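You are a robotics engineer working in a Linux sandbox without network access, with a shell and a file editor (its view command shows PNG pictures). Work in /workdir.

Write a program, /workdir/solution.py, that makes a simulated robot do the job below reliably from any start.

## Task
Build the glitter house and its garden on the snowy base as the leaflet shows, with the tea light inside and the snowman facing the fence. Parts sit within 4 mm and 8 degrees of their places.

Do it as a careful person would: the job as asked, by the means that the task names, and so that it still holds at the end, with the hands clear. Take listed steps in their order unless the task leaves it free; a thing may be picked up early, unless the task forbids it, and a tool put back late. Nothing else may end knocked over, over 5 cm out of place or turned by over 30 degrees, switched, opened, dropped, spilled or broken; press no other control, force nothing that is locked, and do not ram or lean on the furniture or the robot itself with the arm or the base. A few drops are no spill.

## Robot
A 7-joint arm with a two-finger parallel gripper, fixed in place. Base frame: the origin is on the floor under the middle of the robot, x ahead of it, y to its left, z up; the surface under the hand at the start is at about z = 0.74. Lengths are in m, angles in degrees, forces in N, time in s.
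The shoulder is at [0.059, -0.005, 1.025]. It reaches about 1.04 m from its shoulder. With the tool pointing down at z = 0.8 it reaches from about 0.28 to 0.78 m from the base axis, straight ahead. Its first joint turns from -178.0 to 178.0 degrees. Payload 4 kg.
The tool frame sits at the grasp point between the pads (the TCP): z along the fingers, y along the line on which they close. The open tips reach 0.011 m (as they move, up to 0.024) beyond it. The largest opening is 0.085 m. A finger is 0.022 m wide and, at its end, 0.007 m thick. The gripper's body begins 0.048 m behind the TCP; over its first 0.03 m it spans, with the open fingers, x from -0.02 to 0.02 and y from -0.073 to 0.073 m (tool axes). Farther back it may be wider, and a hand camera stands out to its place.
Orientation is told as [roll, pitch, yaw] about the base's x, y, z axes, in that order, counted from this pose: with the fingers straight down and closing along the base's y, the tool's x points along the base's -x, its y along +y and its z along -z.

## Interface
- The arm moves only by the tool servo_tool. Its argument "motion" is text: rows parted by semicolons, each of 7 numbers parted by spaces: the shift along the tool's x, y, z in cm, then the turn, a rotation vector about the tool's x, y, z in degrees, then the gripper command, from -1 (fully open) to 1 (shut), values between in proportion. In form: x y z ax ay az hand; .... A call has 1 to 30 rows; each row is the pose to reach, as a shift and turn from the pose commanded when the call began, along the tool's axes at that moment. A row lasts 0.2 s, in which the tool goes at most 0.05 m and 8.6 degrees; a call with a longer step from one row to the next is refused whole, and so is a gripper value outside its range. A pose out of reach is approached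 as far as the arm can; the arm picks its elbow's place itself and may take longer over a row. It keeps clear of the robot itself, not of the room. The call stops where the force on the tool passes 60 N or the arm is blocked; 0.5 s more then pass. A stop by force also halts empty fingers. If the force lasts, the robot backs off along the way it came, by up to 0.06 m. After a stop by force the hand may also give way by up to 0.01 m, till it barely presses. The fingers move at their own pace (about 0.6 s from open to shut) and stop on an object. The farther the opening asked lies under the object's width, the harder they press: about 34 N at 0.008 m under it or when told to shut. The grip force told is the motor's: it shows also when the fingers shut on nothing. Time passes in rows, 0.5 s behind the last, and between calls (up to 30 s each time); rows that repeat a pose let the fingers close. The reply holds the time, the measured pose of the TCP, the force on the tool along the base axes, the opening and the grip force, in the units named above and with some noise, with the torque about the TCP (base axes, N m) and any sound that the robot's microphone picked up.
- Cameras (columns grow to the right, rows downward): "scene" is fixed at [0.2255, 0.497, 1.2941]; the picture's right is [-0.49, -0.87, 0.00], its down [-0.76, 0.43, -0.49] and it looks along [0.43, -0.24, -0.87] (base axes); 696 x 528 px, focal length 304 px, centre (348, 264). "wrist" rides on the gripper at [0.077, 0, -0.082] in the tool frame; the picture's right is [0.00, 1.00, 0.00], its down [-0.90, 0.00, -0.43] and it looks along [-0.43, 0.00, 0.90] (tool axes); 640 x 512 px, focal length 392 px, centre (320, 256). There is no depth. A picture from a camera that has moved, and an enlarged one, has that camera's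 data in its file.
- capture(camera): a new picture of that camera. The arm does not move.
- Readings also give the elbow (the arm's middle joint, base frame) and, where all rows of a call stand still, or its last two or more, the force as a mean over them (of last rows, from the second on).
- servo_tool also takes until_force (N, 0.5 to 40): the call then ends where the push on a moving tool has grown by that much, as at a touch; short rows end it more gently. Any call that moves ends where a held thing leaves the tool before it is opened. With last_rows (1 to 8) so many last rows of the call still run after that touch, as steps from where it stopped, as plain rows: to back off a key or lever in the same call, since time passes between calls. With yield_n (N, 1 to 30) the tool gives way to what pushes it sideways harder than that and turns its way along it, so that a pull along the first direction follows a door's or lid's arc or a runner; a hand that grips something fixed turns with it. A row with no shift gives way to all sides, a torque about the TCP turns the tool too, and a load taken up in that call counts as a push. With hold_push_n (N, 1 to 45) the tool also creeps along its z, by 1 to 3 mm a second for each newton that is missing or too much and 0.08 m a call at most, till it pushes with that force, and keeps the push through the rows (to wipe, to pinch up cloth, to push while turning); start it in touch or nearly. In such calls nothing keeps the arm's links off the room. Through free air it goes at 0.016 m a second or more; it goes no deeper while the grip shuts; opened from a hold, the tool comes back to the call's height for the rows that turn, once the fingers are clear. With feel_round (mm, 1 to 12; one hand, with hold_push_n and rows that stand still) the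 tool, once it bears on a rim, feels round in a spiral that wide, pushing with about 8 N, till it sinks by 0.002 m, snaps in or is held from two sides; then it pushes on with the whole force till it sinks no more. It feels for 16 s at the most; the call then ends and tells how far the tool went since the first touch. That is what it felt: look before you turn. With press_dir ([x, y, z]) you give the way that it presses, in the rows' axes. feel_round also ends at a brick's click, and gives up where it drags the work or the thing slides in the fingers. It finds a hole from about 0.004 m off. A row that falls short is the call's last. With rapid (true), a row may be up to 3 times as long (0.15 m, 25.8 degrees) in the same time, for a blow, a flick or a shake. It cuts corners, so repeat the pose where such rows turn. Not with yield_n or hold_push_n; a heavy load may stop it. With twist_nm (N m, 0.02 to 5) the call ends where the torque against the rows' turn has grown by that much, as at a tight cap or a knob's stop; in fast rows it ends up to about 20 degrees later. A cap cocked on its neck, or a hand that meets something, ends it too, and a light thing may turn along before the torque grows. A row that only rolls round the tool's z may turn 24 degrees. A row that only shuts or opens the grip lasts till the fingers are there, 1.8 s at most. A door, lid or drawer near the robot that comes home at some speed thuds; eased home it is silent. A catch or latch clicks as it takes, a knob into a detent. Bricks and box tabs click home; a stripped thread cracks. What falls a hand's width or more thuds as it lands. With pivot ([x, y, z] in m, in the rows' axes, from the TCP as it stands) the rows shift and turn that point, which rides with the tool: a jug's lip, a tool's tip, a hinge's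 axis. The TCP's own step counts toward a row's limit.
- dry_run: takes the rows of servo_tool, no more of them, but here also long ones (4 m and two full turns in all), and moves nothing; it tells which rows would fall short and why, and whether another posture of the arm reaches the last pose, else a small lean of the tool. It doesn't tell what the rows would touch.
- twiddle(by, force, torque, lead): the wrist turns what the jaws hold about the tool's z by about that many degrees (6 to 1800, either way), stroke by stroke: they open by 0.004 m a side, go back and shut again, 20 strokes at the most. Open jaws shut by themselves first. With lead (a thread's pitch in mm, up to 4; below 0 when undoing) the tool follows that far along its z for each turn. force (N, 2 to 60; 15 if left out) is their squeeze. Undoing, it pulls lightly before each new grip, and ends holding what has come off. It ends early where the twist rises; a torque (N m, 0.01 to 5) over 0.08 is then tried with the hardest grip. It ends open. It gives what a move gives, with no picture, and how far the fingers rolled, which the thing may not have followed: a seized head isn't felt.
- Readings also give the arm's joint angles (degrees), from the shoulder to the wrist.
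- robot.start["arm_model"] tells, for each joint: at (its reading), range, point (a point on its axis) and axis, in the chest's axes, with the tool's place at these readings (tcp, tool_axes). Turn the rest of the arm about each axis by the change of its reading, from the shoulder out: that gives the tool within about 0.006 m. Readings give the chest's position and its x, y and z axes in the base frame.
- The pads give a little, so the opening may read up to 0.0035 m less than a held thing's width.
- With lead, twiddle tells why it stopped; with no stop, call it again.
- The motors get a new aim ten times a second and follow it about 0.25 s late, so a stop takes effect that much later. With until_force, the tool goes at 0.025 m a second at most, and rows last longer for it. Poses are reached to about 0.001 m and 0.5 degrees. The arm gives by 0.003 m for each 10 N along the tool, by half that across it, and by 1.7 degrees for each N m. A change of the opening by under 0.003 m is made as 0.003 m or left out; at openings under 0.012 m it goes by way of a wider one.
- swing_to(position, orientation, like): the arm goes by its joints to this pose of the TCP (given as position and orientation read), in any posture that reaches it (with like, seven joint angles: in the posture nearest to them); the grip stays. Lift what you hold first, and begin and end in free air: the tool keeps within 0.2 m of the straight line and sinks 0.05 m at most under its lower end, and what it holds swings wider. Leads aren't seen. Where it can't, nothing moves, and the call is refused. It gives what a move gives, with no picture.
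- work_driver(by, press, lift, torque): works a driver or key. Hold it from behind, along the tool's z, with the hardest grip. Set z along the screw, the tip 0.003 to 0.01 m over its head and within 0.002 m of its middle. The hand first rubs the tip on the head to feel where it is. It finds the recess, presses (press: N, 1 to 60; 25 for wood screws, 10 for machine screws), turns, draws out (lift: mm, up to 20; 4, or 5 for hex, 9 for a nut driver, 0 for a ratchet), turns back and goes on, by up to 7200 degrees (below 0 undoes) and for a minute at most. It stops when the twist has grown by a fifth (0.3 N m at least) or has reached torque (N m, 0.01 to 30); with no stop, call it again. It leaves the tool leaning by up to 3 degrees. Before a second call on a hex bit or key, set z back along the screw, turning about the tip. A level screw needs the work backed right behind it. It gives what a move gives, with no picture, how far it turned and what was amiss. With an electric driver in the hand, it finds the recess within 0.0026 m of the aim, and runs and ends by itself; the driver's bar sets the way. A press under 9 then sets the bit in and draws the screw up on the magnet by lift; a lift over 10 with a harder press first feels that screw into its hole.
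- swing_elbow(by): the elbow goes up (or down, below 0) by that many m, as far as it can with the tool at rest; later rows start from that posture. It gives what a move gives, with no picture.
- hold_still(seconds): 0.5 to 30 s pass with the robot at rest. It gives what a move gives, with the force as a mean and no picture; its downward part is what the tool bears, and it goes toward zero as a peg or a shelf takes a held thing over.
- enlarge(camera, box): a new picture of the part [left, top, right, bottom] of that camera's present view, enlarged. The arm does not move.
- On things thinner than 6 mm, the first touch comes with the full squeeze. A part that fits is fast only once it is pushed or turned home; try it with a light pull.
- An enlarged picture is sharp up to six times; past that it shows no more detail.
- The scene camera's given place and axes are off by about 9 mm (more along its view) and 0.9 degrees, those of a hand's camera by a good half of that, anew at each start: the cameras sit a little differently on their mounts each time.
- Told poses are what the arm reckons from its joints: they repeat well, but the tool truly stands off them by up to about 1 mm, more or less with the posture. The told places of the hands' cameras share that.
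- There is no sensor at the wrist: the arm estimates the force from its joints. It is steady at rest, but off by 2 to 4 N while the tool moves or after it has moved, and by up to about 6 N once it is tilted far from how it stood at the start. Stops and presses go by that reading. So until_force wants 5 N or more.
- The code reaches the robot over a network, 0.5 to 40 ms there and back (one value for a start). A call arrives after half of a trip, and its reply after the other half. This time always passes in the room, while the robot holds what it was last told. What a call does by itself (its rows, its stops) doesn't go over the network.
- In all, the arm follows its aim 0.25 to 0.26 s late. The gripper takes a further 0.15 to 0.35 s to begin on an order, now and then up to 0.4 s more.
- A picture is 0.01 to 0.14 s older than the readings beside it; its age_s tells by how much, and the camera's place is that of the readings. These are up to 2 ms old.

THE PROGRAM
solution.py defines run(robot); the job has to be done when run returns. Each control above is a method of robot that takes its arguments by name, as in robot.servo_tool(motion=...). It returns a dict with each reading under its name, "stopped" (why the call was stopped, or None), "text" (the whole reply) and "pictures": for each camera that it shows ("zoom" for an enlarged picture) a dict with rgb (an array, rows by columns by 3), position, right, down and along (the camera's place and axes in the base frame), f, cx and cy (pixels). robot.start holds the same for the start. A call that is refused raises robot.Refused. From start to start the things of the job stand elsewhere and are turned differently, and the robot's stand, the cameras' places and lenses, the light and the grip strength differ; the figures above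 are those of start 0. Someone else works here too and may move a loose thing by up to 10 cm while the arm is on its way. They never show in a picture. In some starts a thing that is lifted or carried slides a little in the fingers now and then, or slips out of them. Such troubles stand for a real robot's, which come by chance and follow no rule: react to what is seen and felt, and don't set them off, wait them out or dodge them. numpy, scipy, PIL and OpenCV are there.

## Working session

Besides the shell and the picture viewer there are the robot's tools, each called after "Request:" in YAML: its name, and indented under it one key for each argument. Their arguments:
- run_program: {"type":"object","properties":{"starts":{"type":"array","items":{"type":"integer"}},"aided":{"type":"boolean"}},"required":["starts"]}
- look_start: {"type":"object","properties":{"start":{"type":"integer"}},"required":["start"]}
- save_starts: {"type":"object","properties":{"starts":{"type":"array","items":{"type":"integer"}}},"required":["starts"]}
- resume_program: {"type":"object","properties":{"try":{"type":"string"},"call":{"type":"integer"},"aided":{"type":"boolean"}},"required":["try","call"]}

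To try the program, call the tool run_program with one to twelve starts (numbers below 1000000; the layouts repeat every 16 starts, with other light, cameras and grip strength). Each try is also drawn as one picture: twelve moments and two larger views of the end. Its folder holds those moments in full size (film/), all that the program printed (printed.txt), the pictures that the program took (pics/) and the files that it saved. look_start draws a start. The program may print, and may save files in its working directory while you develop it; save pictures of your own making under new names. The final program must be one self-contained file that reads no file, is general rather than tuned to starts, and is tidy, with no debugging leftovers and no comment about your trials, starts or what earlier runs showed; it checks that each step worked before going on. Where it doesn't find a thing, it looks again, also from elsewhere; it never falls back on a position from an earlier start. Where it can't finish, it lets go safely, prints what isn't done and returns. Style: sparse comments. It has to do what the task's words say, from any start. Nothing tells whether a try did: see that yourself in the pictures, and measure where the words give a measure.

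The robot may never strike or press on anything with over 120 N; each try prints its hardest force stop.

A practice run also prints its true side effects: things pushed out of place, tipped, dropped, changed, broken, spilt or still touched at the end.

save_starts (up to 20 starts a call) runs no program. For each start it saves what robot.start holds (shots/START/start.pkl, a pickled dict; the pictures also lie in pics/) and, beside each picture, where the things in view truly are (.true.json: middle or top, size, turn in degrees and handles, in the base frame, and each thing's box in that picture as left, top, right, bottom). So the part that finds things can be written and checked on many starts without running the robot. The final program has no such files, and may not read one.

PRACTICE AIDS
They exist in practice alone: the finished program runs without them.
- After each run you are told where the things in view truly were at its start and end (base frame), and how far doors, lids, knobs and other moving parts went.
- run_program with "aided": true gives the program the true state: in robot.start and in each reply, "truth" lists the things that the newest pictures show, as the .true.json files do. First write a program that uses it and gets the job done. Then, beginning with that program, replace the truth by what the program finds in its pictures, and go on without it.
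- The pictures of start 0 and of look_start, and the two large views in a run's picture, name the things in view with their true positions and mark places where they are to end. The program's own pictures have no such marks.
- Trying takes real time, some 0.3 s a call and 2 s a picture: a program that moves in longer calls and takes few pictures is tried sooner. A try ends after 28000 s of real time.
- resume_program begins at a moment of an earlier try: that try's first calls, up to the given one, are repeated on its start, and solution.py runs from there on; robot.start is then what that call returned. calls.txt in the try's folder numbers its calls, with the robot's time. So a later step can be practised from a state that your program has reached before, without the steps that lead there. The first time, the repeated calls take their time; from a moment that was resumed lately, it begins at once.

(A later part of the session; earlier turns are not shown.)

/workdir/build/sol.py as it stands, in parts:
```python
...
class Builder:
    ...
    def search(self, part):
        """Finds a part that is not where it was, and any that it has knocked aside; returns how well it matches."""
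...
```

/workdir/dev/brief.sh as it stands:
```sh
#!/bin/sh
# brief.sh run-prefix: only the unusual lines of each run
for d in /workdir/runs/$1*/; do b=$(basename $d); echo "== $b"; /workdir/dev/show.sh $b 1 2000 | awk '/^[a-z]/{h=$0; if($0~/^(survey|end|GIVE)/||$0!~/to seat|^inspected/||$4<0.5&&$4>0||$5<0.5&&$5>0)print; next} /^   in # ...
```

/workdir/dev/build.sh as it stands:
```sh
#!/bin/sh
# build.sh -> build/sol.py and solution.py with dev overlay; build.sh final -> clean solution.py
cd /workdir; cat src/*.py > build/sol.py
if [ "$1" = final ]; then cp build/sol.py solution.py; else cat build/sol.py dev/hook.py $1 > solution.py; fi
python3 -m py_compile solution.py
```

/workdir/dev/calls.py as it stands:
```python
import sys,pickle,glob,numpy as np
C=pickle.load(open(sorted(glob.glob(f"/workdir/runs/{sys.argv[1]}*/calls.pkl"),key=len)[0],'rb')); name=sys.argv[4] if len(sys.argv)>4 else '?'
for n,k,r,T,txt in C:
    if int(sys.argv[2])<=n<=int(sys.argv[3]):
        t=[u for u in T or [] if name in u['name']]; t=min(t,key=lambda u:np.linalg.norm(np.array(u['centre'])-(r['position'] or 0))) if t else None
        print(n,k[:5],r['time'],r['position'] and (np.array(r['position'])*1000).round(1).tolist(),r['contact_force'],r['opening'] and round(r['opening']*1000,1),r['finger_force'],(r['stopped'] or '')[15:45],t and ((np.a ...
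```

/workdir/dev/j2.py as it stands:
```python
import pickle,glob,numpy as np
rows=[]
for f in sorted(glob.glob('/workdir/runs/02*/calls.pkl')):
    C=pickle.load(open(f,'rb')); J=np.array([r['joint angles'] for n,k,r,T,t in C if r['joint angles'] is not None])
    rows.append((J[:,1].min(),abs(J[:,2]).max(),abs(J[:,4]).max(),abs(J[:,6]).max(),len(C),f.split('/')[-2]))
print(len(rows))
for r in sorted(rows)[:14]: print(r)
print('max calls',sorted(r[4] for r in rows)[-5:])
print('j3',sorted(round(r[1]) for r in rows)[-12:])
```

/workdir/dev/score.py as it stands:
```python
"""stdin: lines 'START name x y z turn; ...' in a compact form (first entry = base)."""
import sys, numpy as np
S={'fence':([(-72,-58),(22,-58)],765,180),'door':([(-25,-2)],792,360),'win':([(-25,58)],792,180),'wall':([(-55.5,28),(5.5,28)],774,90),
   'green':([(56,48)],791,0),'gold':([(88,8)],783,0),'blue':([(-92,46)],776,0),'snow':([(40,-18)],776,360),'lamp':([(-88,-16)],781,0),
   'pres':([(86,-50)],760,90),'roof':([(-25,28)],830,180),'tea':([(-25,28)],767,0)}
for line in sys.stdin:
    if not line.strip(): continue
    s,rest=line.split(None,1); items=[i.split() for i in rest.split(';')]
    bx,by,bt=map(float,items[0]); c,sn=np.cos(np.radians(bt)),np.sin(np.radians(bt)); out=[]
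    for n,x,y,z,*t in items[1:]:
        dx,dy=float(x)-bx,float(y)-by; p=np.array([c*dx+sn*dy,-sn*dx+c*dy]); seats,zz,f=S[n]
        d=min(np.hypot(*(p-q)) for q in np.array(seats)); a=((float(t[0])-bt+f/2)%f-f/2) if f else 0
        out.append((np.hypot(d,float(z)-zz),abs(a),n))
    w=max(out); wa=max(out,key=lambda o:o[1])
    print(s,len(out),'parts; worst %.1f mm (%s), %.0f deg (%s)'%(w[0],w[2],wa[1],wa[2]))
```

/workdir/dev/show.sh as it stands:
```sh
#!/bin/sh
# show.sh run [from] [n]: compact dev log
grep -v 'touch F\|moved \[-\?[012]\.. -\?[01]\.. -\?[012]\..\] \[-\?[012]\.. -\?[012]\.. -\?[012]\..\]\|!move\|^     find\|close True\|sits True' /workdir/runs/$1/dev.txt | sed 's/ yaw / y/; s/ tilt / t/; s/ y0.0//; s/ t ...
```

```bash
cd /workdir/dev && ./brief.sh 030 26 | cut -c1-150; python3 j2.py | head -9; python3 score.py <<'E'
253 417 422 -46; fence 391 366 765 -46; fence 325 435 765 -46; wall 399 482 774 -136; door 398 439 792 -46; green 491 415 791; gold 484 365 783; blue 387 521 776; snow 432 381 776 -48; lamp 345 475 781; pres 441 326 760 44; roof 421 461 830 -47
256 492 458 -41; fence 471 399 765 -41; fence 400 461 765 -41; door 472 473 792 -41; green 566 458 791; gold 564 406 783; blue 453 552 776; snow 511 418 776 -40; lamp 415 503 781; pres 525 364 760 49; roof 492 496 830 -41
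261 479 466 -44; fence 455 408 765 -44; fence 387 475 765 -44; door 460 482 792 -44; green 553 462 791; gold 548 410 783; blue 445 563 776; snow 495 425 776 -46; lamp 405 516 781; pres 506 370 760 136; roof 481 504 830 -44
259 518 397 -43; fence 496 339 765 -43; fence 426 403 765 -42; door 499 412 792 -43; green 592 394 791; gold 588 343 783; blue 482 493 776; snow 535 356 776 -42; lamp 443 444 781; pres 547 301 760 137; roof 520 434 830 -43
262 485 465 -30; fence 475 404 765 -30; fence 393 451 765 -30; wall 451 517 774 -120; door 462 476 792 -31; green 557 479 791; gold 565 428 783; blue 428 551 776; snow 510 430 776 -31; lamp 400 495 781; pres 534 378 760 150; roof 477 502 830 -30
263 435 453 -30; fence 426 392 765 -30; fence 344 439 765 -30; wall 401 506 774 -120; door 412 464 792 -30; green 508 467 791; gold 516 416 783; blue 379 539 776; snow 461 417 776 -31; lamp 351 483 781; pres 485 367 760 60; roof 428 490 830 149
E
```

```text
== 030_start253
 BLIND snowman
survey #41 14s mount [-3.8 -0.1 -2.5] lost ['snowman'] leaflet True [0.4 0.2 -0.5] y0.5
no flip it found no way there; nothing moved
low wall #89    wiggle #106
low wall #11    wiggle #133
low wall #11    in #135 lean 1 off 4.1 0.2
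blue tree #1    base? #206 [0.1 -0.1 -0.5] y-0.0
blue tree #1    in #206 lean 1 off 2.6 0.1
present #261    wiggle #278
present #261    search #317 q 0.69 at [325 99 30] [0.5 -0.0 -0.0] y-1.0
lamp post #3    load #362 s 0.93/0.93 moved [-0.3 -0.2 4.7] [-0.3 0.4 0.0] err [0.7 -0.4 1.6] t0.5/1
fence #398 q       #409 STOP stopped in row 9: the held thing left the tool; the commanded pose is  F [-2.5 1.1 0.0]
fence #398 q    search #432 q 0.73 at [22 -58 25] [-0.5 0.1 -0.5] y-0.2
fence #432 q 0.75 None [-0.5 0.1 -0.5] y-0.2
end #445 sim 802s real 673ss
== 030_start256
 BLIND tea light
survey #41 15s mount [-1.6 -0.3 -9.7] lost ['tea light'] leaflet True [0.4 -0.1 0.1] y-0.2
no flip it found no way there; nothing moved
no flip it f    search #77 q 0.93 at [-123 -179 20] [-0.1 0.3 0.1]
low wall #14    wiggle #162
snowman #318    wiggle #336
snowman #318    in #338 off 3.1 0.9
end #424 sim 723s real 604ss
== 030_start259
 BLIND snowman
survey #41 13s mount [-0.1 0.3 6.7] lost ['snowman'] leaflet True [0.9 -0.5 -0.2] y0.1
no flip it found no way there; nothing moved
blue tree #1    base? #207 [0.2 -0.5 -0.2] y0.1
present #264    in #279 lean 30 off 4.0 0.1
present #264    search #318 q 0.74 at [196 -215 30] [-0.1 -0.7 0.2] y0.3
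snowman #322    wiggle #339
end #429 sim 760s real 653ss
== 030_start261
 BLIND present
survey #41 15s mount [0.6 2.4 -1.8] lost ['present'] leaflet True [0.3 -1.1 -0.5] y-0.2
green tree #    amiss ['fence', 'fence']
green tree #    search #291 q 0.80 at [347 -190 14] [0.0 -1.1 -0.5] y-0.1
snowman #317    in #334 off 2.7 0.8
fence #391 q 0.46 to seat [0.1 -1.1 -0.6] y0.5
end #424 sim 734s real 609ss
== 030_start262
 BLIND lamp post
survey #41 16s mount [3.4 1.1 5.2] lost ['lamp post'] leaflet True [1.5 0.3 1.4] y0.4
no flip it found no way there; nothing moved
low wall #11       #122 STOP stopped in row 4: the held thing left the tool; the commanded pose is  F [1.0 0.2 -2.0]
low wall #11    search #143 q 0.80 at [-274 29 34] [0.8 0.4 0.8] y0.2 t0.0/1
low wall #14       #155 STOP stopped in row 5: the held thing left the tool; the commanded pose is  F [1.6 0.2 -1.4]
low wall #14    search #175 q 0.82 at [-274 29 34] [1.7 0.4 1.8] y0.2
low wall #17    wiggle #194
low wall #17    feel_round #197
low wall #17    sounded #204 [0.6 -0.8 1.4] y0.4 t0.1/1
present #349    wiggle #365
present #349    in #367 off 2.9 0.6
snowman #374    wiggle #391
snowman #374    search #431 q 0.85 at [13 -156 35] [1.5 0.6 1.3]
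end #514 sim 919s real 763ss
== 030_start263
 BLIND rack
survey #41 14s mount [-0.7 0.6 3.9] lost ['window gable', 'door gable', 'fence', 'fence', 'low wall', 'low wall'] leaflet True [-0.3 1.4 -0.1] y-0.3
survey #41 1    confirm fails tea light #44 0.00
survey #41 1    search #65 q 0.90 at [130 -217 20] [0.2 1.0 -0.1]
tea light #6    search #116 q 0.80 at [-179 130 52] [-0.4 1.5 0.4]
door gable #    wiggle #207
door gable #    feel_round #210
door gable #    load #212 s 0.70/0.70 moved [-0.1 -2.8 0.0] [-1.5 0.0 -0.2] err [-1.1 1.5 3.2] y-0.9 t1.7/2
door gable #    in #212 off 4.3 1.8
door gable #    SHORT #214 None [50 46 -6 70 5 64 94]
blue tree #2       #255 STOP stopped in row 20: the held thing left the tool; the commanded pose is F [0.3 0.1 -0.2]
blue tree #2    search #279 q 0.69 at [77 -23 27] [0.3 1.0 -0.8] t103.8/103
blue tree #283 q 0.74 lean 54 to stand [1.3 1.4 -0.8] t103.8/103
present #380    wiggle #400
present #380    in #402 off 3.6 0.3
snowman #409    wiggle #428
fence #462 q    load #472 s 0.96/0.96 moved [0.3 -0.1 -4.3] [-0.0 -0.1 0.0] err [-0.2 1.5 -0.4] y-0.1 t0.4/0
fence #487 q 0.46 to seat [-0.5 2.1 -0.1] y-0.2
end #518 sim 929s real 771ss
47
(np.float64(-75.4), np.float64(175.5), np.float64(60.4), np.float64(175.5), 441, '029_start259')
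(np.float64(-74.2), np.float64(171.7), np.float64(89.6), np.float64(176.5), 451, '029_start255')
(np.float64(-73.4), np.float64(174.7), np.float64(89.7), np.float64(176.1), 375, '029_start253')
(np.float64(-71.5), np.float64(171.1), np.float64(90.8), np.float64(175.9), 355, '029_start256')
(np.float64(-65.0), np.float64(174.5), np.float64(90.4), np.float64(175.7), 435, '029_start254')
(np.float64(7.1), np.float64(62.2), np.float64(42.4), np.float64(167.0), 669, '025_start232')
(np.float64(9.3), np.float64(50.2), np.float64(36.7), np.float64(166.6), 362, '028_start248')
(np.float64(13.4), np.float64(54.9), np.float64(41.6), np.float64(162.8), 411, '020_start211')
253 11 parts; worst 2.0 mm (roof), 2 deg (snow)
256 10 parts; worst 1.1 mm (blue), 1 deg (snow)
261 10 parts; worst 1.1 mm (fence), 2 deg (snow)
259 10 parts; worst 1.6 mm (fence), 1 deg (fence)
262 11 parts; worst 0.9 mm (snow), 1 deg (door)
263 11 parts; worst 1.0 mm (wall), 1 deg (snow)
```

```bash
cd /workdir && cat > solution.py <<'E'
import numpy as np
def run(robot):
    r=robot.start; print(r['position'],r['joint angles'])
    r=robot.servo_tool(motion='0 0 -4 0 0 0 -1; 0 0 -8 0 0 0 -1; 0 0 -12 0 0 0 -1; 0 0 -16 0 0 0 -1; 0 0 -19 0 0 0 -1'); print(r['position'],r['joint angles'])
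    p=r['position']; b=np.degrees(np.arctan2(p[1],p[0]-.059)); a=np.radians(b)
    for rad in (.42,.36,.32):
        try:
            r=robot.swing_to(position=[.059+rad*np.cos(a),rad*np.sin(a),1.025],orientation=[0,0,float(b-120)],like=[float(b),30,0,80,0,70,60]); print(rad,r['position'],r['joint angles'],r['stopped'])
            if r['joint angles'][1]>0: break
        except robot.Refused as e: print(rad,e)
E
```

```text
(no output)
```

Request:
resume_program:
  try: "029_start253"
  call: 46
  aided: true

```text
start 253: the program ran to its end; ended at 123 s after 2 calls; force stops 0; side effects: none; picture: runs/031_start253/film.png
truly, at the start (base frame, m): snowy base middle [0.418, 0.423, 0.749], turned -47.0 degrees; picket fence middle [0.158, 0.476, 0.765], turned -47.0 degrees; picket fence middle [0.192, 0.507, 0.765], turned -47.0 degrees; low wall middle [0.225, 0.539, 0.774], turned -47.0 degrees; low wall middle [0.259, 0.57, 0.774], turned -47.0 degrees; door gable middle [0.292, 0.602, 0.792], turned -47.0 degrees; window gable middle [0.326, 0.633, 0.792], turned -47.0 degrees; battery tea light middle [0.518, 0.196, 0.76], turned -73.0 degrees; green tree middle [0.54, 0.087, 0.785], turned 2.0 degrees; gold tree middle [0.325, 0.339, 0.777], turned -97.0 degrees; blue tree middle [0.606, 0.215, 0.77], turned 85.0 degrees; snowman figure middle [0.715, 0.257, 0.77], turned -67.0 degrees; model lamp post middle [0.774, 0.34, 0.775], turned 147.0 degrees; tiny present middle [0.502, 0.284, 0.754], turned 26.0 degrees; red roof middle [0.58, 0.328, 0.774], turned -47.0 degrees; white snowman panel middle [0.674, -0.004, 0.793], turned -45.0 degrees
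truly, at the end (base frame, m): snowy base middle [0.418, 0.423, 0.749], turned -47.0 degrees; picket fence middle [0.158, 0.476, 0.765], turned -47.0 degrees; picket fence middle [0.192, 0.507, 0.765], turned -47.0 degrees; low wall middle [0.225, 0.539, 0.774], turned -47.0 degrees; low wall middle [0.259, 0.57, 0.774], turned -47.0 degrees; door gable middle [0.292, 0.602, 0.792], turned -47.0 degrees; window gable middle [0.326, 0.633, 0.792], turned -47.0 degrees; battery tea light middle [0.518, 0.196, 0.76], turned -73.0 degrees; green tree middle [0.54, 0.087, 0.785], turned 2.0 degrees; gold tree middle [0.325, 0.339, 0.777], turned -97.0 degrees; blue tree middle [0.606, 0.215, 0.77], turned 85.0 degrees; snowman figure middle [0.715, 0.257, 0.77], turned -67.0 degrees; model lamp post middle [0.774, 0.34, 0.775], turned 147.0 degrees; tiny present middle [0.502, 0.284, 0.754], turned 26.0 degrees; red roof middle [0.58, 0.328, 0.774], turned -47.0 degrees; white snowman panel middle [0.674, -0.004, 0.793], turned -45.0 degrees
[0.5189, 0.1951, 0.799] [-146.9, -43.7, -159.1, 93.8, -20.0, 46.4, -3.5]
[0.5186, 0.1956, 0.9894] [-137.9, -32.1, -143.0, 78.6, -19.3, 75.7, -4.5]
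0.42 [0.4457, 0.1649, 1.025] [17.5, 16.7, -7.2, 90.8, 2.1, 72.4, 57.8] None
```

```bash
cd /workdir/dev && ./build.sh && python3 calls.py 030_start263 200 220 door; grep -n -B14 -A4 SHORT ../runs/030_start263/dev.txt | cut -c1-170; sed -i "s#runs/02\*#runs/030*#" j2.py; python3 j2.py
```

```text
200 servo 370.1 [410.0, 460.3, 951.3] [0.1, 0.3, 0.5] 2.7 26.9  ([411, 459, 894], 1, 0.091) 
201 servo 374.1 [409.5, 460.2, 863.5] [-0.5, -0.5, 0.1] 2.7 27.0  ([410, 459, 806], 1, 0.091) 
202 captu None None None None None  ([410, 459, 806], 1, 0.091) 
203 servo 375.1 [410.5, 463.9, 859.1] [0.1, 0.1, 0.1] 2.7 26.9  ([412, 463, 802], 0, 0.091) 
204 servo 375.8 [411.4, 464.5, 859.6] [-0.3, 0.1, 0.2] 2.7 26.8  ([413, 463, 803], 0, 0.091) 
205 servo 378.8 [412.4, 464.8, 849.8] [0.9, 0.0, 1.3] 2.7 26.9 11: the force on the tool chan ([413, 463, 793], 1, 0.091) 
206 captu None None None None None  ([413, 463, 793], 1, 0.091) 
207 servo 382.2 [411.6, 463.8, 849.4] [0.0, 0.1, 3.1] 2.7 26.8  ([413, 463, 793], 0, 0.091) 
208 servo 384.0 [411.5, 464.5, 849.6] [0.7, -0.2, 1.3] 2.7 26.7 4: the force on the tool chang ([413, 463, 793], 1, 0.091) 
209 captu None None None None None  ([413, 463, 793], 1, 0.091) 
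210 servo 401.3 [411.4, 466.5, 848.9] [3.2, -3.2, 7.7] 3.2 27.2  ([412, 464, 793], 2, 0.091) 
211 servo 402.6 [412.4, 467.4, 848.8] [2.7, -4.3, 15.0] 3.2 26.7  ([413, 465, 793], 2, 0.091) 
212 captu None None None None None  ([413, 465, 793], 2, 0.091) 
213 servo 404.6 [412.5, 467.6, 848.5] [0.5, -0.3, -0.6] 10.7 0.1  ([412, 463, 792], 0, 0.091) 
214 servo 406.0 [408.1, 468.2, 867.6] [0.2, 0.1, 0.4] 10.7 0.0  ([412, 463, 792], 0, 0.091) 
215 captu None None None None None  ([412, 463, 792], 0, 0.091) 
216 servo 409.4 [412.6, 469.4, 881.4] [0.0, -0.4, 0.6] 10.7 0.0  ([412, 463, 792], 0, 0.091) 
217 captu None None None None None  ([412, 463, 792], 0, 0.091) 
218 servo 418.5 [740.8, 365.7, 868.7] [0.9, 0.6, -0.4] 26.7 0.1  ([412, 463, 792], 0, 0.091) 
219 servo 419.6 [742.3, 364.5, 849.3] [1.7, 0.1, 0.1] 26.7 0.0  ([412, 463, 792], 0, 0.091) 
220 captu None None None None None  ([412, 463, 792], 0, 0.091) 
35-   in #179 lean 0 off 0.3 0.1
36-   sits True q 0.79 [0.6 2.0 -0.6] yaw -0.3 tilt 0.0/0
37-door gable #187 t=355 q 0.64 lean 0  to seat [-0.0 1.5 0.4] yaw -0.2 tilt 0.0/0
38-   close True q 0.66 0.0/2.7/3.0 27.0N [0.1 1.5 0.4] yaw -0.3 tilt 0.0/0
39-   load #198 s 0.93/0.93 moved [0.2 1.0 0.0] [0.2 -0.1 -0.3] err [-1.0 1.6 -0.5] yaw -0.0 tilt 0.4/0
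40-   load #202 s 0.91/0.91 moved [-0.1 -0.6 -0.0] [-0.2 0.1 0.2] err [-0.3 1.2 4.9] yaw -0.3 tilt 0.3/1
41-      #205 touch F [0.9 0.0 1.3]
42-   load #206 s 0.93/0.93 moved [-0.1 -0.2 -0.0] [-0.2 0.1 0.0] err [-0.4 2.1 4.2] yaw -0.3 tilt 0.3/1
43-   wiggle #207
44-      #208 touch F [0.7 -0.2 1.3]
45-   load #209 s 0.87/0.87 moved [-0.2 0.1 -0.0] [-0.1 0.1 -0.1] err [-1.3 1.9 4.0] yaw 0.3 tilt 0.5/1
46-   feel_round #210
47-   load #212 s 0.70/0.70 moved [-0.1 -2.8 0.0] [-1.5 0.0 -0.2] err [-1.1 1.5 3.2] yaw -0.9 tilt 1.7/2
48-   in #212 lean 0 off 4.3 1.8
49:   SHORT #214 None [50 46 -6 70 5 64 94]
50-   sits True q 0.76 [0.1 1.6 0.4] yaw -0.4 tilt 0.0/0
51-roof #220 t=420 q 0.95 lean 20  to seat [-0.1 1.0 -0.1] yaw 0.4 tilt 0.0/0
52-   close True q 0.92 11.0/16.8/16.0 24.8N [1.1 1.1 -0.1] yaw 0.4 tilt 0.0/0
53-   load #231 s 0.97/0.97 moved [0.1 -0.3 0.1] [-0.2 -0.2 -0.0] err [-0.3 1.4 0.3] yaw 0.5 tilt 0.2/0
6
(np.float64(17.3), np.float64(56.4), np.float64(34.1), np.float64(159.5), 444, '030_start253')
(np.float64(17.9), np.float64(47.6), np.float64(49.2), np.float64(159.3), 423, '030_start256')
(np.float64(18.0), np.float64(57.1), np.float64(39.8), np.float64(158.7), 518, '030_start263')
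(np.float64(18.1), np.float64(45.9), np.float64(37.7), np.float64(159.6), 513, '030_start262')
(np.float64(19.0), np.float64(57.8), np.float64(43.2), np.float64(158.1), 428, '030_start259')
(np.float64(23.9), np.float64(49.5), np.float64(35.4), np.float64(159.5), 424, '030_start261')
max calls [424, 428, 444, 513, 518]
j3 [46, 48, 50, 56, 57, 58]
```

```bash
cd /workdir && dev/build.sh final && python3 - <<'E'
import re,ast,collections
s=open('solution.py').read(); L=s.splitlines()
print(len(L),'lines; long:',[i+1 for i,l in enumerate(L) if len(l)>120])
t=ast.parse(s); words=collections.Counter(re.findall(r'[A-Za-z_]\w*',s))
defs=[n.name for n in ast.walk(t) if isinstance(n,(ast.FunctionDef,ast.ClassDef))]+[x.id for n in t.body if isinstance(n,ast.Assign) for g in n.targets for x in ast.walk(g) if isinstance(x,ast.Name)]+[a.asname or a.name for n in t.body if isinstance(n,(ast.Import,ast.ImportFrom)) for a in n.names]
print('unused:',[d for d in defs if words[d]<2 and not d.startswith('__')])
for f in ast.walk(t):
    if isinstance(f,ast.FunctionDef):
        st={x.id for x in ast.walk(f) if isinstance(x,ast.Name) and isinstance(x.ctx,ast.Store)}|{a.arg for a in f.args.args}
        ld={x.id for x in ast.walk(f) if isinstance(x,ast.Name) and isinstance(x.ctx,ast.Load)}
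        u=st-ld-{'_','self'}
        if u: print(f.name,u)
print([l.strip()[:90] for l in L if re.search(r'truth|open\(|pickle|sleep|hold_still|print\(|\bstarts?\b.*#|#.*\b(start|run|trial|tried)s?\b',l)])
E
grep -n '#' solution.py | grep -v -- '----' | cut -c1-170
```

```text
2116 lines; long: []
unused: ['run']
["print(f'{part.name}: {failure}')", "print(f'Stopped: {failure}')", "print('Nothing is built.')", "print('Not in place: ' + ', '.join(undone) if undone else 'The house and its garden are bu"]
22:BOARD = 18 * MM  # height of the base and of the rack
23:DEPTH = 11 * MM  # of sockets and slots
211:        for tilt in tilts:  # tilted pads meet the cone where it is wider
313:# The leaflet's steps: part, socket (x, y, turn) on the base, and the side from which to come in.
828:# Log of red over green, of blue over green and of brightness, with the table at TABLE_RGB; then the spreads.
1132:    GOOD = 0.42  # least product of fitting borders and fitting colours
1542:# Where to try a part that does not go in: mm along the pads, and degrees about the vertical.
1545:SWEEP = (40, 15, -10, -35, -60)  # degrees round the robot, from the base
1546:SOFT_SQUEEZE = 3.4 * MM  # how far under a tree's width the fingers close
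1864:        growth = (tip_reach(hold.opening) - tip_reach(hold.grip.width)) * tool[2, 2]  # shut fingers are longer
1914:        if part.shape.panel and self.hold.grip.width < 5 * MM:  # edge-on, neither shows
```

```bash
cd /workdir && cp solution.py dev/final_2.py && md5sum solution.py
```

```text
9dadb7558ff98568baf53fe3425d8407  solution.py
```

Request:
run_program:
  starts: [310,311,312,313,314,315]

```text
start 310: the program ran to its end; ended at 656 s after 386 calls; force stops 0; side effects: none; picture: runs/032_start310/film.png
truly, at the start (base frame, m): snowy base middle [0.488, 0.464, 0.749], turned -31.0 degrees; picket fence middle [0.208, 0.558, 0.765], turned -40.0 degrees; picket fence middle [0.237, 0.593, 0.765], turned -40.0 degrees; low wall middle [0.267, 0.629, 0.774], turned -40.0 degrees; low wall middle [0.296, 0.664, 0.774], turned -40.0 degrees; door gable middle [0.326, 0.7, 0.792], turned -40.0 degrees; window gable middle [0.355, 0.735, 0.792], turned -40.0 degrees; battery tea light middle [0.481, 0.261, 0.76], turned -158.0 degrees; green tree middle [0.339, 0.378, 0.785], turned -80.0 degrees; gold tree middle [0.691, 0.236, 0.777], turned -91.0 degrees; blue tree middle [0.237, 0.45, 0.77], turned 47.0 degrees; snowman figure middle [0.586, 0.247, 0.77], turned 115.0 degrees; model lamp post middle [0.418, 0.323, 0.775], turned 32.0 degrees; tiny present middle [0.575, 0.317, 0.754], turned -148.0 degrees; red roof middle [0.684, 0.365, 0.774], turned -47.0 degrees; wall stand middle [0.281, 0.646, 0.749], turned -40.0 degrees
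truly, at the end (base frame, m): snowy base middle [0.488, 0.465, 0.749], turned -31.0 degrees; picket fence middle [0.477, 0.404, 0.765], turned -31.0 degrees; picket fence middle [0.397, 0.451, 0.765], turned -31.0 degrees; door gable middle [0.466, 0.476, 0.792], turned -30.0 degrees; green tree middle [0.561, 0.477, 0.791], turned 55.0 degrees; gold tree middle [0.568, 0.426, 0.783], turned 104.0 degrees; blue tree middle [0.432, 0.551, 0.776], turned 17.0 degrees; snowman figure middle [0.514, 0.429, 0.776], turned -32.0 degrees; model lamp post middle [0.405, 0.495, 0.781], turned 2.0 degrees; tiny present middle [0.537, 0.378, 0.76], turned 149.0 degrees; red roof middle [0.481, 0.501, 0.83], turned -31.0 degrees; glitter house leaflet middle [0.659, 0.615, 0.873], turned -47.0 degrees; wall stand middle [0.28, 0.645, 0.749], turned -40.0 degrees
The house and its garden are built.

start 311: the program ran to its end; ended at 617 s after 371 calls; force stops 0; side effects: none; picture: runs/032_start311/film.png
truly, at the start (base frame, m): snowy base middle [0.435, 0.452, 0.749], turned -30.0 degrees; picket fence middle [0.151, 0.533, 0.765], turned -58.0 degrees; picket fence middle [0.19, 0.558, 0.765], turned -58.0 degrees; low wall middle [0.229, 0.582, 0.774], turned -58.0 degrees; low wall middle [0.268, 0.606, 0.774], turned -58.0 degrees; door gable middle [0.307, 0.631, 0.792], turned -58.0 degrees; window gable middle [0.346, 0.655, 0.792], turned -58.0 degrees; battery tea light middle [0.363, 0.262, 0.76], turned -88.0 degrees; green tree middle [0.614, 0.378, 0.785], turned 36.0 degrees; gold tree middle [0.496, 0.154, 0.777], turned -83.0 degrees; blue tree middle [0.654, 0.311, 0.77], turned 34.0 degrees; snowman figure middle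 [0.53, 0.242, 0.77], turned -48.0 degrees; model lamp post middle [0.571, 0.111, 0.775], turned 8.0 degrees; tiny present middle [0.483, 0.272, 0.754], turned -14.0 degrees; red roof middle [0.744, 0.368, 0.774], turned 141.0 degrees; white snowman panel middle [0.639, 0.031, 0.793], turned -45.0 degrees
truly, at the end (base frame, m): snowy base middle [0.435, 0.452, 0.749], turned -30.0 degrees; picket fence middle [0.425, 0.391, 0.765], turned -30.0 degrees; picket fence middle [0.344, 0.438, 0.765], turned -30.0 degrees; door gable middle [0.413, 0.463, 0.792], turned -30.0 degrees; green tree middle [0.507, 0.465, 0.791], turned 52.0 degrees; gold tree middle [0.515, 0.415, 0.783], turned -112.0 degrees; blue tree middle [0.378, 0.538, 0.776], turned 3.0 degrees; snowman figure middle [0.461, 0.417, 0.776], turned -31.0 degrees; model lamp post middle [0.351, 0.482, 0.781], turned -172.0 degrees; tiny present middle [0.484, 0.366, 0.76], turned 60.0 degrees; red roof middle [0.428, 0.489, 0.83], turned 150.0 degrees; glitter house leaflet middle [0.586, 0.63, 0.873], turned -46.0 degrees; wall stand middle [0.249, 0.594, 0.749], turned -58.0 degrees
The house and its garden are built.

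start 312: the program ran to its end; ended at 663 s after 402 calls; force stops 0; side effects: none; picture: runs/032_start312/film.png
truly, at the start (base frame, m): snowy base middle [0.309, 0.338, 0.749], turned 36.0 degrees; picket fence middle [0.124, 0.437, 0.765], turned -57.0 degrees; picket fence middle [0.163, 0.462, 0.765], turned -57.0 degrees; low wall middle [0.202, 0.487, 0.774], turned -57.0 degrees; low wall middle [0.24, 0.512, 0.774], turned -57.0 degrees; door gable middle [0.279, 0.536, 0.792], turned -57.0 degrees; window gable middle [0.318, 0.561, 0.792], turned -57.0 degrees; battery tea light middle [0.507, 0.348, 0.76], turned 154.0 degrees; green tree middle [0.4, 0.21, 0.785], turned -97.0 degrees; gold tree middle [0.349, 0.127, 0.777], turned -123.0 degrees; blue tree middle [0.532, 0.289, 0.77], turned -6.0 degrees; snowman figure middle [0.494, 0.241, 0.77], turned 105.0 degrees; model lamp post middle [0.488, 0.093, 0.775], turned -78.0 degrees; tiny present middle [0.495, 0.14, 0.754], turned 130.0 degrees; red roof middle [0.622, 0.193, 0.774], turned -139.0 degrees; teal forest panel middle [0.65, -0.029, 0.793], turned -45.0 degrees
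truly, at the end (base frame, m): snowy base middle [0.311, 0.339, 0.749], turned 36.0 degrees; picket fence middle [0.364, 0.306, 0.765], turned -144.0 degrees; picket fence middle [0.288, 0.249, 0.765], turned -144.0 degrees; window gable middle [0.257, 0.37, 0.793], turned 36.0 degrees; green tree middle [0.328, 0.41, 0.791], turned -60.0 degrees; gold tree middle [0.378, 0.397, 0.783], turned -87.0 degrees; blue tree middle [0.21, 0.321, 0.776], turned -135.0 degrees; snowman figure middle [0.354, 0.348, 0.776], turned 36.0 degrees; model lamp post middle [0.25, 0.274, 0.781], turned -26.0 degrees; tiny present middle [0.41, 0.349, 0.76], turned -143.0 degrees; red roof middle [0.275, 0.347, 0.83], turned -143.0 degrees; wall stand middle [0.222, 0.498, 0.749], turned -57.0 degrees; glitter house leaflet middle [0.575, 0.515, 0.873], turned -46.0 degrees
The house and its garden are built.

start 313: the program ran to its end; ended at 644 s after 379 calls; force stops 0; side effects: none; picture: runs/032_start313/film.png
truly, at the start (base frame, m): snowy base middle [0.585, 0.162, 0.749], turned -2.0 degrees; picket fence middle [0.479, 0.326, 0.765], turned -80.0 degrees; picket fence middle [0.524, 0.334, 0.765], turned -80.0 degrees; low wall middle [0.569, 0.342, 0.774], turned -80.0 degrees; low wall middle [0.615, 0.35, 0.774], turned -80.0 degrees; door gable middle [0.66, 0.359, 0.792], turned -80.0 degrees; window gable middle [0.705, 0.367, 0.792], turned -80.0 degrees; battery tea light middle [0.564, -0.141, 0.76], turned -1.0 degrees; green tree middle [0.525, -0.206, 0.785], turned -41.0 degrees; gold tree middle [0.555, -0.028, 0.777], turned 115.0 degrees; blue tree middle [0.653, -0.212, 0.77], turned -36.0 degrees; snowman figure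 middle [0.654, -0.128, 0.77], turned -36.0 degrees; model lamp post middle [0.659, -0.033, 0.775], turned 170.0 degrees; tiny present middle [0.44, -0.211, 0.754], turned 52.0 degrees; red roof middle [0.752, -0.162, 0.774], turned -77.0 degrees; white snowman panel middle [0.473, -0.33, 0.793], turned -90.0 degrees
truly, at the end (base frame, m): snowy base middle [0.583, 0.162, 0.749], turned -2.0 degrees; picket fence middle [0.604, 0.103, 0.765], turned 177.0 degrees; picket fence middle [0.509, 0.106, 0.765], turned 178.0 degrees; low wall middle [0.529, 0.192, 0.774], turned -92.0 degrees; window gable middle [0.56, 0.224, 0.792], turned -2.0 degrees; green tree middle [0.641, 0.207, 0.791], turned 17.0 degrees; gold tree middle [0.671, 0.166, 0.783], turned 128.0 degrees; blue tree middle [0.493, 0.211, 0.776], turned -98.0 degrees; snowman figure middle [0.623, 0.142, 0.776], turned -3.0 degrees; model lamp post middle [0.494, 0.149, 0.781], turned -161.0 degrees; tiny present middle [0.667, 0.109, 0.76], turned -2.0 degrees; red roof middle [0.559, 0.191, 0.83], turned 178.0 degrees; wall stand middle [0.593, 0.346, 0.749], turned -80.0 degrees; glitter house leaflet middle [0.854, 0.143, 0.873], turned -91.0 degrees
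The house and its garden are built.

start 314: the program ran to its end; ended at 613 s after 368 calls; force stops 0; side effects: none; picture: runs/032_start314/film.png
truly, at the start (base frame, m): snowy base middle [0.334, 0.512, 0.749], turned -43.0 degrees; picket fence middle [0.071, 0.598, 0.765], turned -48.0 degrees; picket fence middle [0.105, 0.628, 0.765], turned -48.0 degrees; low wall middle [0.139, 0.659, 0.774], turned -48.0 degrees; low wall middle [0.174, 0.69, 0.774], turned -48.0 degrees; door gable middle [0.208, 0.721, 0.792], turned -48.0 degrees; window gable middle [0.242, 0.751, 0.792], turned -48.0 degrees; battery tea light middle [0.505, 0.442, 0.76], turned -121.0 degrees; green tree middle [0.45, 0.37, 0.785], turned -168.0 degrees; gold tree middle [0.461, 0.545, 0.777], turned -136.0 degrees; blue tree middle [0.275, 0.383, 0.77], turned 150.0 degrees; snowman figure middle [0.32, 0.343, 0.77], turned 108.0 degrees; model lamp post middle [0.256, 0.327, 0.775], turned -47.0 degrees; tiny present middle [0.486, 0.214, 0.754], turned -110.0 degrees; red roof middle [0.653, 0.46, 0.774], turned 124.0 degrees; wall stand middle [0.156, 0.674, 0.749], turned -48.0 degrees
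truly, at the end (base frame, m): snowy base middle [0.334, 0.512, 0.749], turned -43.0 degrees; picket fence middle [0.31, 0.455, 0.765], turned -43.0 degrees; picket fence middle [0.241, 0.519, 0.765], turned 137.0 degrees; low wall middle [0.357, 0.528, 0.774], turned -134.0 degrees; door gable middle [0.314, 0.527, 0.793], turned -44.0 degrees; green tree middle [0.408, 0.509, 0.791], turned -150.0 degrees; gold tree middle [0.403, 0.457, 0.783], turned -180.0 degrees; blue tree middle [0.298, 0.608, 0.776], turned 77.0 degrees; snowman figure middle [0.351, 0.471, 0.776], turned -44.0 degrees; model lamp post middle [0.258, 0.56, 0.781], turned -90.0 degrees; tiny present middle [0.362, 0.417, 0.76], turned 137.0 degrees; red roof middle [0.334, 0.549, 0.83], turned 137.0 degrees; glitter house leaflet middle [0.495, 0.707, 0.873], turned -42.0 degrees; wall stand middle [0.156, 0.675, 0.749], turned -48.0 degrees
The house and its garden are built.

start 315: the program ran to its end; ended at 605 s after 365 calls; force stops 0; side effects: none; picture: runs/032_start315/film.png
truly, at the start (base frame, m): snowy base middle [0.505, 0.473, 0.749], turned -29.0 degrees; picket fence middle [0.233, 0.531, 0.765], turned -48.0 degrees; picket fence middle [0.267, 0.562, 0.765], turned -48.0 degrees; low wall middle [0.301, 0.593, 0.774], turned -48.0 degrees; low wall middle [0.335, 0.624, 0.774], turned -48.0 degrees; door gable middle [0.369, 0.655, 0.792], turned -48.0 degrees; window gable middle [0.403, 0.686, 0.792], turned -48.0 degrees; battery tea light middle [0.423, 0.295, 0.76], turned 154.0 degrees; green tree middle [0.694, 0.193, 0.785], turned -164.0 degrees; gold tree middle [0.598, 0.183, 0.777], turned -114.0 degrees; blue tree middle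 [0.522, 0.182, 0.77], turned -46.0 degrees; snowman figure middle [0.498, 0.235, 0.77], turned -165.0 degrees; model lamp post middle [0.391, 0.368, 0.775], turned -7.0 degrees; tiny present middle [0.582, 0.099, 0.754], turned 81.0 degrees; red roof middle [0.718, 0.336, 0.774], turned -51.0 degrees; white snowman panel middle [0.71, 0.031, 0.793], turned -45.0 degrees
truly, at the end (base frame, m): snowy base middle [0.505, 0.473, 0.749], turned -29.0 degrees; picket fence middle [0.497, 0.411, 0.765], turned -28.0 degrees; picket fence middle [0.414, 0.456, 0.765], turned -29.0 degrees; door gable middle [0.483, 0.483, 0.792], turned -29.0 degrees; green tree middle [0.577, 0.488, 0.791], turned -132.0 degrees; gold tree middle [0.586, 0.438, 0.783], turned 112.0 degrees; blue tree middle [0.447, 0.557, 0.776], turned -89.0 degrees; snowman figure middle [0.531, 0.438, 0.776], turned -28.0 degrees; model lamp post middle [0.42, 0.501, 0.781], turned -20.0 degrees; tiny present middle [0.557, 0.388, 0.76], turned -29.0 degrees; red roof middle [0.497, 0.509, 0.83], turned -28.0 degrees; glitter house leaflet middle [0.678, 0.614, 0.873], turned -44.0 degrees; wall stand middle [0.318, 0.608, 0.749], turned -48.0 degrees
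The house and its garden are built.
```

```bash
cd /workdir/dev && python3 score.py <<'E'
310 488 465 -31; fence 477 404 765 -31; fence 397 451 765 -31; door 466 476 792 -30; green 561 477 791; gold 568 426 783; blue 432 551 776; snow 514 429 776 -32; lamp 405 495 781; pres 537 378 760 149; roof 481 501 830 -31
311 435 452 -30; fence 425 391 765 -30; fence 344 438 765 -30; door 413 463 792 -30; green 507 465 791; gold 515 415 783; blue 378 538 776; snow 461 417 776 -31; lamp 351 482 781; pres 484 366 760 60; roof 428 489 830 150
312 311 339 36; fence 364 306 765 -144; fence 288 249 765 -144; win 257 370 793 36; green 328 410 791; gold 378 397 783; blue 210 321 776; snow 354 348 776 36; lamp 250 274 781; pres 410 349 760 -143; roof 275 347 830 -143
313 583 162 -2; fence 604 103 765 177; fence 509 106 765 178; wall 529 192 774 -92; win 560 224 792 -2; green 641 207 791; gold 671 166 783; blue 493 211 776; snow 623 142 776 -3; lamp 494 149 781; pres 667 109 760 -2; roof 559 191 830 178
314 334 512 -43; fence 310 455 765 -43; fence 241 519 765 137; wall 357 528 774 -134; door 314 527 793 -44; green 408 509 791; gold 403 457 783; blue 298 608 776; snow 351 471 776 -44; lamp 258 560 781; pres 362 417 760 137; roof 334 549 830 137
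315 505 473 -29; fence 497 411 765 -28; fence 414 456 765 -29; door 483 483 792 -29; green 577 488 791; gold 586 438 783; blue 447 557 776; snow 531 438 776 -28; lamp 420 501 781; pres 557 388 760 -29; roof 497 509 830 -28
E
```

```text
310 10 parts; worst 1.7 mm (lamp), 1 deg (door)
311 10 parts; worst 0.8 mm (green), 1 deg (snow)
312 10 parts; worst 1.6 mm (win), 1 deg (pres)
313 11 parts; worst 3.2 mm (win), 1 deg (fence)
314 11 parts; worst 1.2 mm (door), 1 deg (wall)
315 10 parts; worst 1.2 mm (fence), 1 deg (fence)
```

Request:
run_program:
  starts: [316,317,318,319,320,321]

```text
start 316: the program ran to its end; ended at 947 s after 527 calls; force stops 0; side effects: none; picture: runs/033_start316/film.png
truly, at the start (base frame, m): snowy base middle [0.349, 0.395, 0.749], turned 133.0 degrees; picket fence middle [0.138, 0.492, 0.765], turned -52.0 degrees; picket fence middle [0.174, 0.521, 0.765], turned -52.0 degrees; low wall middle [0.21, 0.549, 0.774], turned -52.0 degrees; low wall middle [0.246, 0.577, 0.774], turned -52.0 degrees; door gable middle [0.283, 0.606, 0.792], turned -52.0 degrees; window gable middle [0.319, 0.634, 0.792], turned -52.0 degrees; battery tea light middle [0.559, 0.415, 0.76], turned -54.0 degrees; green tree middle [0.49, 0.287, 0.785], turned 60.0 degrees; gold tree middle [0.687, 0.265, 0.777], turned 152.0 degrees; blue tree middle [0.425, 0.234, 0.77], turned -42.0 degrees; snowman figure middle [0.482, 0.163, 0.77], turned -4.0 degrees; model lamp post middle [0.524, 0.251, 0.775], turned 68.0 degrees; tiny present middle [0.577, 0.165, 0.754], turned 157.0 degrees; red roof middle [0.598, 0.323, 0.774], turned -48.0 degrees; white snowman panel middle [0.639, 0.031, 0.793], turned -45.0 degrees
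truly, at the end (base frame, m): snowy base middle [0.35, 0.395, 0.749], turned 133.0 degrees; picket fence middle [0.378, 0.451, 0.765], turned 133.0 degrees; picket fence middle [0.442, 0.382, 0.765], turned -48.0 degrees; low wall middle [0.326, 0.381, 0.774], turned -137.0 degrees; green tree middle [0.277, 0.404, 0.791], turned -3.0 degrees; gold tree middle [0.285, 0.454, 0.783], turned -166.0 degrees; blue tree middle [0.379, 0.297, 0.776], turned -29.0 degrees; snowman figure middle [0.336, 0.437, 0.776], turned 131.0 degrees; model lamp post middle [0.422, 0.342, 0.781], turned 80.0 degrees; tiny present middle [0.329, 0.493, 0.76], turned -137.0 degrees; red roof middle [0.347, 0.358, 0.83], turned -47.0 degrees; wall stand middle [0.23, 0.573, 0.749], turned -57.0 degrees; glitter house leaflet middle [0.596, 0.625, 0.873], turned -45.0 degrees
door gable: it slipped out of the fingers
door gable: it slipped out of the fingers
present: it slipped out of the fingers
The house and its garden are built.

start 317: the program ran to its end; ended at 581 s after 357 calls; force stops 0; side effects: none; picture: runs/033_start317/film.png
truly, at the start (base frame, m): snowy base middle [0.418, 0.423, 0.749], turned -47.0 degrees; picket fence middle [0.158, 0.476, 0.765], turned -47.0 degrees; picket fence middle [0.192, 0.507, 0.765], turned -47.0 degrees; low wall middle [0.225, 0.539, 0.774], turned -47.0 degrees; low wall middle [0.259, 0.57, 0.774], turned -47.0 degrees; door gable middle [0.293, 0.601, 0.792], turned -47.0 degrees; window gable middle [0.326, 0.633, 0.792], turned -47.0 degrees; battery tea light middle [0.518, 0.196, 0.76], turned -73.0 degrees; green tree middle [0.54, 0.086, 0.785], turned 2.0 degrees; gold tree middle [0.325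, 0.339, 0.777], turned -97.0 degrees; blue tree middle [0.606, 0.215, 0.77], turned 85.0 degrees; snowman figure middle [0.715, 0.257, 0.77], turned -67.0 degrees; model lamp post middle [0.774, 0.34, 0.775], turned 147.0 degrees; tiny present middle [0.502, 0.284, 0.754], turned 26.0 degrees; red roof middle [0.58, 0.328, 0.774], turned -47.0 degrees; glitter house leaflet middle [0.603, 0.588, 0.873], turned -47.0 degrees
truly, at the end (base frame, m): snowy base middle [0.418, 0.423, 0.749], turned -46.0 degrees; picket fence middle [0.392, 0.366, 0.765], turned -46.0 degrees; picket fence middle [0.326, 0.434, 0.765], turned -46.0 degrees; low wall middle [0.4, 0.482, 0.774], turned -136.0 degrees; door gable middle [0.399, 0.439, 0.792], turned -46.0 degrees; green tree middle [0.491, 0.416, 0.791], turned 31.0 degrees; gold tree middle [0.485, 0.365, 0.783], turned -143.0 degrees; blue tree middle [0.387, 0.521, 0.776], turned 38.0 degrees; snowman figure middle [0.433, 0.381, 0.776], turned -45.0 degrees; model lamp post middle [0.345, 0.475, 0.781], turned 102.0 degrees; tiny present middle [0.442, 0.326, 0.76], turned 44.0 degrees; red roof middle [0.421, 0.46, 0.83], turned -47.0 degrees; glitter house leaflet middle [0.603, 0.588, 0.873], turned -47.0 degrees; wall stand middle [0.242, 0.554, 0.749], turned -47.0 degrees
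The house and its garden are built.

start 318: the program ran to its end; ended at 601 s after 363 calls; force stops 0; side effects: none; picture: runs/033_start318/film.png
truly, at the start (base frame, m): snowy base middle [0.414, 0.371, 0.749], turned -45.0 degrees; picket fence middle [0.179, 0.433, 0.765], turned -45.0 degrees; picket fence middle [0.211, 0.465, 0.765], turned -45.0 degrees; low wall middle [0.243, 0.498, 0.774], turned -45.0 degrees; low wall middle [0.276, 0.531, 0.774], turned -45.0 degrees; door gable middle [0.308, 0.564, 0.792], turned -45.0 degrees; window gable middle [0.34, 0.597, 0.792], turned -45.0 degrees; battery tea light middle [0.479, 0.082, 0.76], turned 6.0 degrees; green tree middle [0.59, 0.334, 0.785], turned -98.0 degrees; gold tree middle [0.486, 0.209, 0.777], turned 27.0 degrees; blue tree middle [0.46, 0.477, 0.77], turned 127.0 degrees; snowman figure middle [0.557, 0.207, 0.77], turned 50.0 degrees; model lamp post middle [0.349, 0.267, 0.775], turned 161.0 degrees; tiny present middle [0.666, 0.138, 0.754], turned 95.0 degrees; red roof middle [0.642, 0.258, 0.774], turned -32.0 degrees; wall stand middle [0.259, 0.515, 0.749], turned -45.0 degrees
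truly, at the end (base frame, m): snowy base middle [0.414, 0.371, 0.749], turned -45.0 degrees; picket fence middle [0.388, 0.314, 0.765], turned -45.0 degrees; picket fence middle [0.322, 0.381, 0.765], turned -45.0 degrees; low wall middle [0.394, 0.43, 0.774], turned -135.0 degrees; door gable middle [0.394, 0.388, 0.792], turned -45.0 degrees; green tree middle [0.487, 0.365, 0.791], turned -83.0 degrees; gold tree middle [0.481, 0.315, 0.783], turned -17.0 degrees; blue tree middle [0.381, 0.468, 0.776], turned 37.0 degrees; snowman figure middle [0.429, 0.33, 0.776], turned -45.0 degrees; model lamp post middle [0.34, 0.422, 0.781], turned 115.0 degrees; tiny present middle [0.439, 0.274, 0.76], turned 135.0 degrees; red roof middle [0.417, 0.41, 0.83], turned -46.0 degrees; glitter house leaflet middle [0.619, 0.532, 0.873], turned -44.0 degrees; wall stand middle [0.257, 0.512, 0.749], turned -45.0 degrees
The house and its garden are built.

start 319: the program ran to its end; ended at 597 s after 363 calls; force stops 0; side effects: none; picture: runs/033_start319/film.png
truly, at the start (base frame, m): snowy base middle [0.561, 0.477, 0.749], turned -38.0 degrees; picket fence middle [0.29, 0.518, 0.765], turned -46.0 degrees; picket fence middle [0.324, 0.55, 0.765], turned -46.0 degrees; low wall middle [0.357, 0.582, 0.774], turned -46.0 degrees; low wall middle [0.39, 0.614, 0.774], turned -46.0 degrees; door gable middle [0.423, 0.646, 0.792], turned -46.0 degrees; window gable middle [0.456, 0.678, 0.792], turned -46.0 degrees; battery tea light middle [0.591, 0.276, 0.76], turned 132.0 degrees; green tree middle [0.745, 0.387, 0.785], turned -78.0 degrees; gold tree middle [0.677, 0.321, 0.777], turned 82.0 degrees; blue tree middle [0.667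, 0.242, 0.77], turned -151.0 degrees; snowman figure middle [0.479, 0.272, 0.77], turned 15.0 degrees; model lamp post middle [0.431, 0.434, 0.775], turned 118.0 degrees; tiny present middle [0.469, 0.346, 0.754], turned 153.0 degrees; red roof middle [0.628, 0.147, 0.774], turned 61.0 degrees; wall stand middle [0.373, 0.598, 0.749], turned -46.0 degrees
truly, at the end (base frame, m): snowy base middle [0.56, 0.478, 0.749], turned -38.0 degrees; picket fence middle [0.542, 0.419, 0.765], turned -38.0 degrees; picket fence middle [0.468, 0.476, 0.765], turned -38.0 degrees; low wall middle [0.534, 0.533, 0.774], turned -128.0 degrees; door gable middle [0.54, 0.491, 0.792], turned -38.0 degrees; green tree middle [0.634, 0.481, 0.791], turned -26.0 degrees; gold tree middle [0.635, 0.43, 0.783], turned 103.0 degrees; blue tree middle [0.516, 0.57, 0.776], turned -129.0 degrees; snowman figure middle [0.581, 0.439, 0.776], turned -40.0 degrees; model lamp post middle [0.481, 0.519, 0.781], turned 81.0 degrees; tiny present middle [0.597, 0.385, 0.76], turned 142.0 degrees; red roof middle [0.558, 0.515, 0.83], turned 142.0 degrees; glitter house leaflet middle [0.717, 0.633, 0.873], turned -48.0 degrees; wall stand middle [0.372, 0.598, 0.749], turned -46.0 degrees
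The house and its garden are built.

start 320: the program ran to its end; ended at 601 s after 365 calls; force stops 0; side effects: none; picture: runs/033_start320/film.png
truly, at the start (base frame, m): snowy base middle [0.491, 0.458, 0.749], turned -41.0 degrees; picket fence middle [0.192, 0.49, 0.765], turned -43.0 degrees; picket fence middle [0.223, 0.524, 0.765], turned -43.0 degrees; low wall middle [0.255, 0.557, 0.774], turned -43.0 degrees; low wall middle [0.286, 0.591, 0.774], turned -43.0 degrees; door gable middle [0.318, 0.624, 0.792], turned -43.0 degrees; window gable middle [0.349, 0.658, 0.792], turned -43.0 degrees; battery tea light middle [0.281, 0.404, 0.76], turned -148.0 degrees; green tree middle [0.489, 0.164, 0.785], turned -125.0 degrees; gold tree middle [0.663, 0.22, 0.777], turned -135.0 degrees; blue tree middle [0.357, 0.43, 0.77], turned 43.0 degrees; snowman figure middle [0.645, 0.376, 0.77], turned 165.0 degrees; model lamp post middle [0.39, 0.242, 0.775], turned -78.0 degrees; tiny present middle [0.449, 0.295, 0.754], turned 55.0 degrees; red roof middle [0.693, 0.308, 0.774], turned -54.0 degrees; glitter house leaflet middle [0.632, 0.59, 0.873], turned -45.0 degrees
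truly, at the end (base frame, m): snowy base middle [0.491, 0.458, 0.749], turned -41.0 degrees; picket fence middle [0.469, 0.4, 0.765], turned -41.0 degrees; picket fence middle [0.399, 0.462, 0.765], turned -41.0 degrees; low wall middle [0.467, 0.515, 0.774], turned -131.0 degrees; door gable middle [0.471, 0.473, 0.792], turned -41.0 degrees; green tree middle [0.564, 0.457, 0.791], turned -106.0 degrees; gold tree middle [0.563, 0.406, 0.783], turned -176.0 degrees; blue tree middle [0.452, 0.553, 0.776], turned 2.0 degrees; snowman figure middle [0.51, 0.418, 0.776], turned -40.0 degrees; model lamp post middle [0.414, 0.504, 0.781], turned -119.0 degrees; tiny present middle [0.523, 0.364, 0.76], turned 49.0 degrees; red roof middle [0.491, 0.496, 0.83], turned -41.0 degrees; glitter house leaflet middle [0.632, 0.59, 0.873], turned -45.0 degrees; wall stand middle [0.27, 0.574, 0.749], turned -43.0 degrees
The house and its garden are built.

start 321: the program ran to its end; ended at 624 s after 364 calls; force stops 0; side effects: none; picture: runs/033_start321/film.png
truly, at the start (base frame, m): snowy base middle [0.406, 0.317, 0.749], turned -136.0 degrees; picket fence middle [0.174, 0.416, 0.765], turned -57.0 degrees; picket fence middle [0.212, 0.441, 0.765], turned -57.0 degrees; low wall middle [0.251, 0.466, 0.774], turned -57.0 degrees; low wall middle [0.289, 0.491, 0.774], turned -57.0 degrees; door gable middle [0.328, 0.516, 0.792], turned -57.0 degrees; window gable middle [0.367, 0.541, 0.792], turned -57.0 degrees; battery tea light middle [0.668, 0.085, 0.76], turned 32.0 degrees; green tree middle [0.524, 0.428, 0.785], turned 0.0 degrees; gold tree middle [0.695, 0.201, 0.777], turned 126.0 degrees; blue tree middle [0.601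, 0.16, 0.77], turned 142.0 degrees; snowman figure middle [0.454, 0.172, 0.77], turned 3.0 degrees; model lamp post middle [0.511, 0.166, 0.775], turned 71.0 degrees; tiny present middle [0.568, 0.097, 0.754], turned -59.0 degrees; red roof middle [0.6, 0.267, 0.774], turned 45.0 degrees; white snowman panel middle [0.674, -0.075, 0.793], turned -45.0 degrees
truly, at the end (base frame, m): snowy base middle [0.406, 0.317, 0.749], turned -136.0 degrees; picket fence middle [0.35, 0.343, 0.765], turned -136.0 degrees; picket fence middle [0.418, 0.409, 0.765], turned -136.0 degrees; door gable middle [0.423, 0.336, 0.792], turned -136.0 degrees; green tree middle [0.399, 0.243, 0.791], turned -2.0 degrees; gold tree middle [0.348, 0.25, 0.783], turned 5.0 degrees; blue tree middle [0.505, 0.347, 0.776], turned 170.0 degrees; snowman figure middle [0.365, 0.302, 0.776], turned -135.0 degrees; model lamp post middle [0.459, 0.39, 0.781], turned 130.0 degrees; tiny present middle [0.31, 0.294, 0.76], turned -136.0 degrees; red roof middle [0.444, 0.314, 0.83], turned -136.0 degrees; wall stand middle [0.269, 0.478, 0.749], turned -57.0 degrees; glitter house leaflet middle [0.631, 0.525, 0.873], turned -45.0 degrees
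The house and its garden are built.
```

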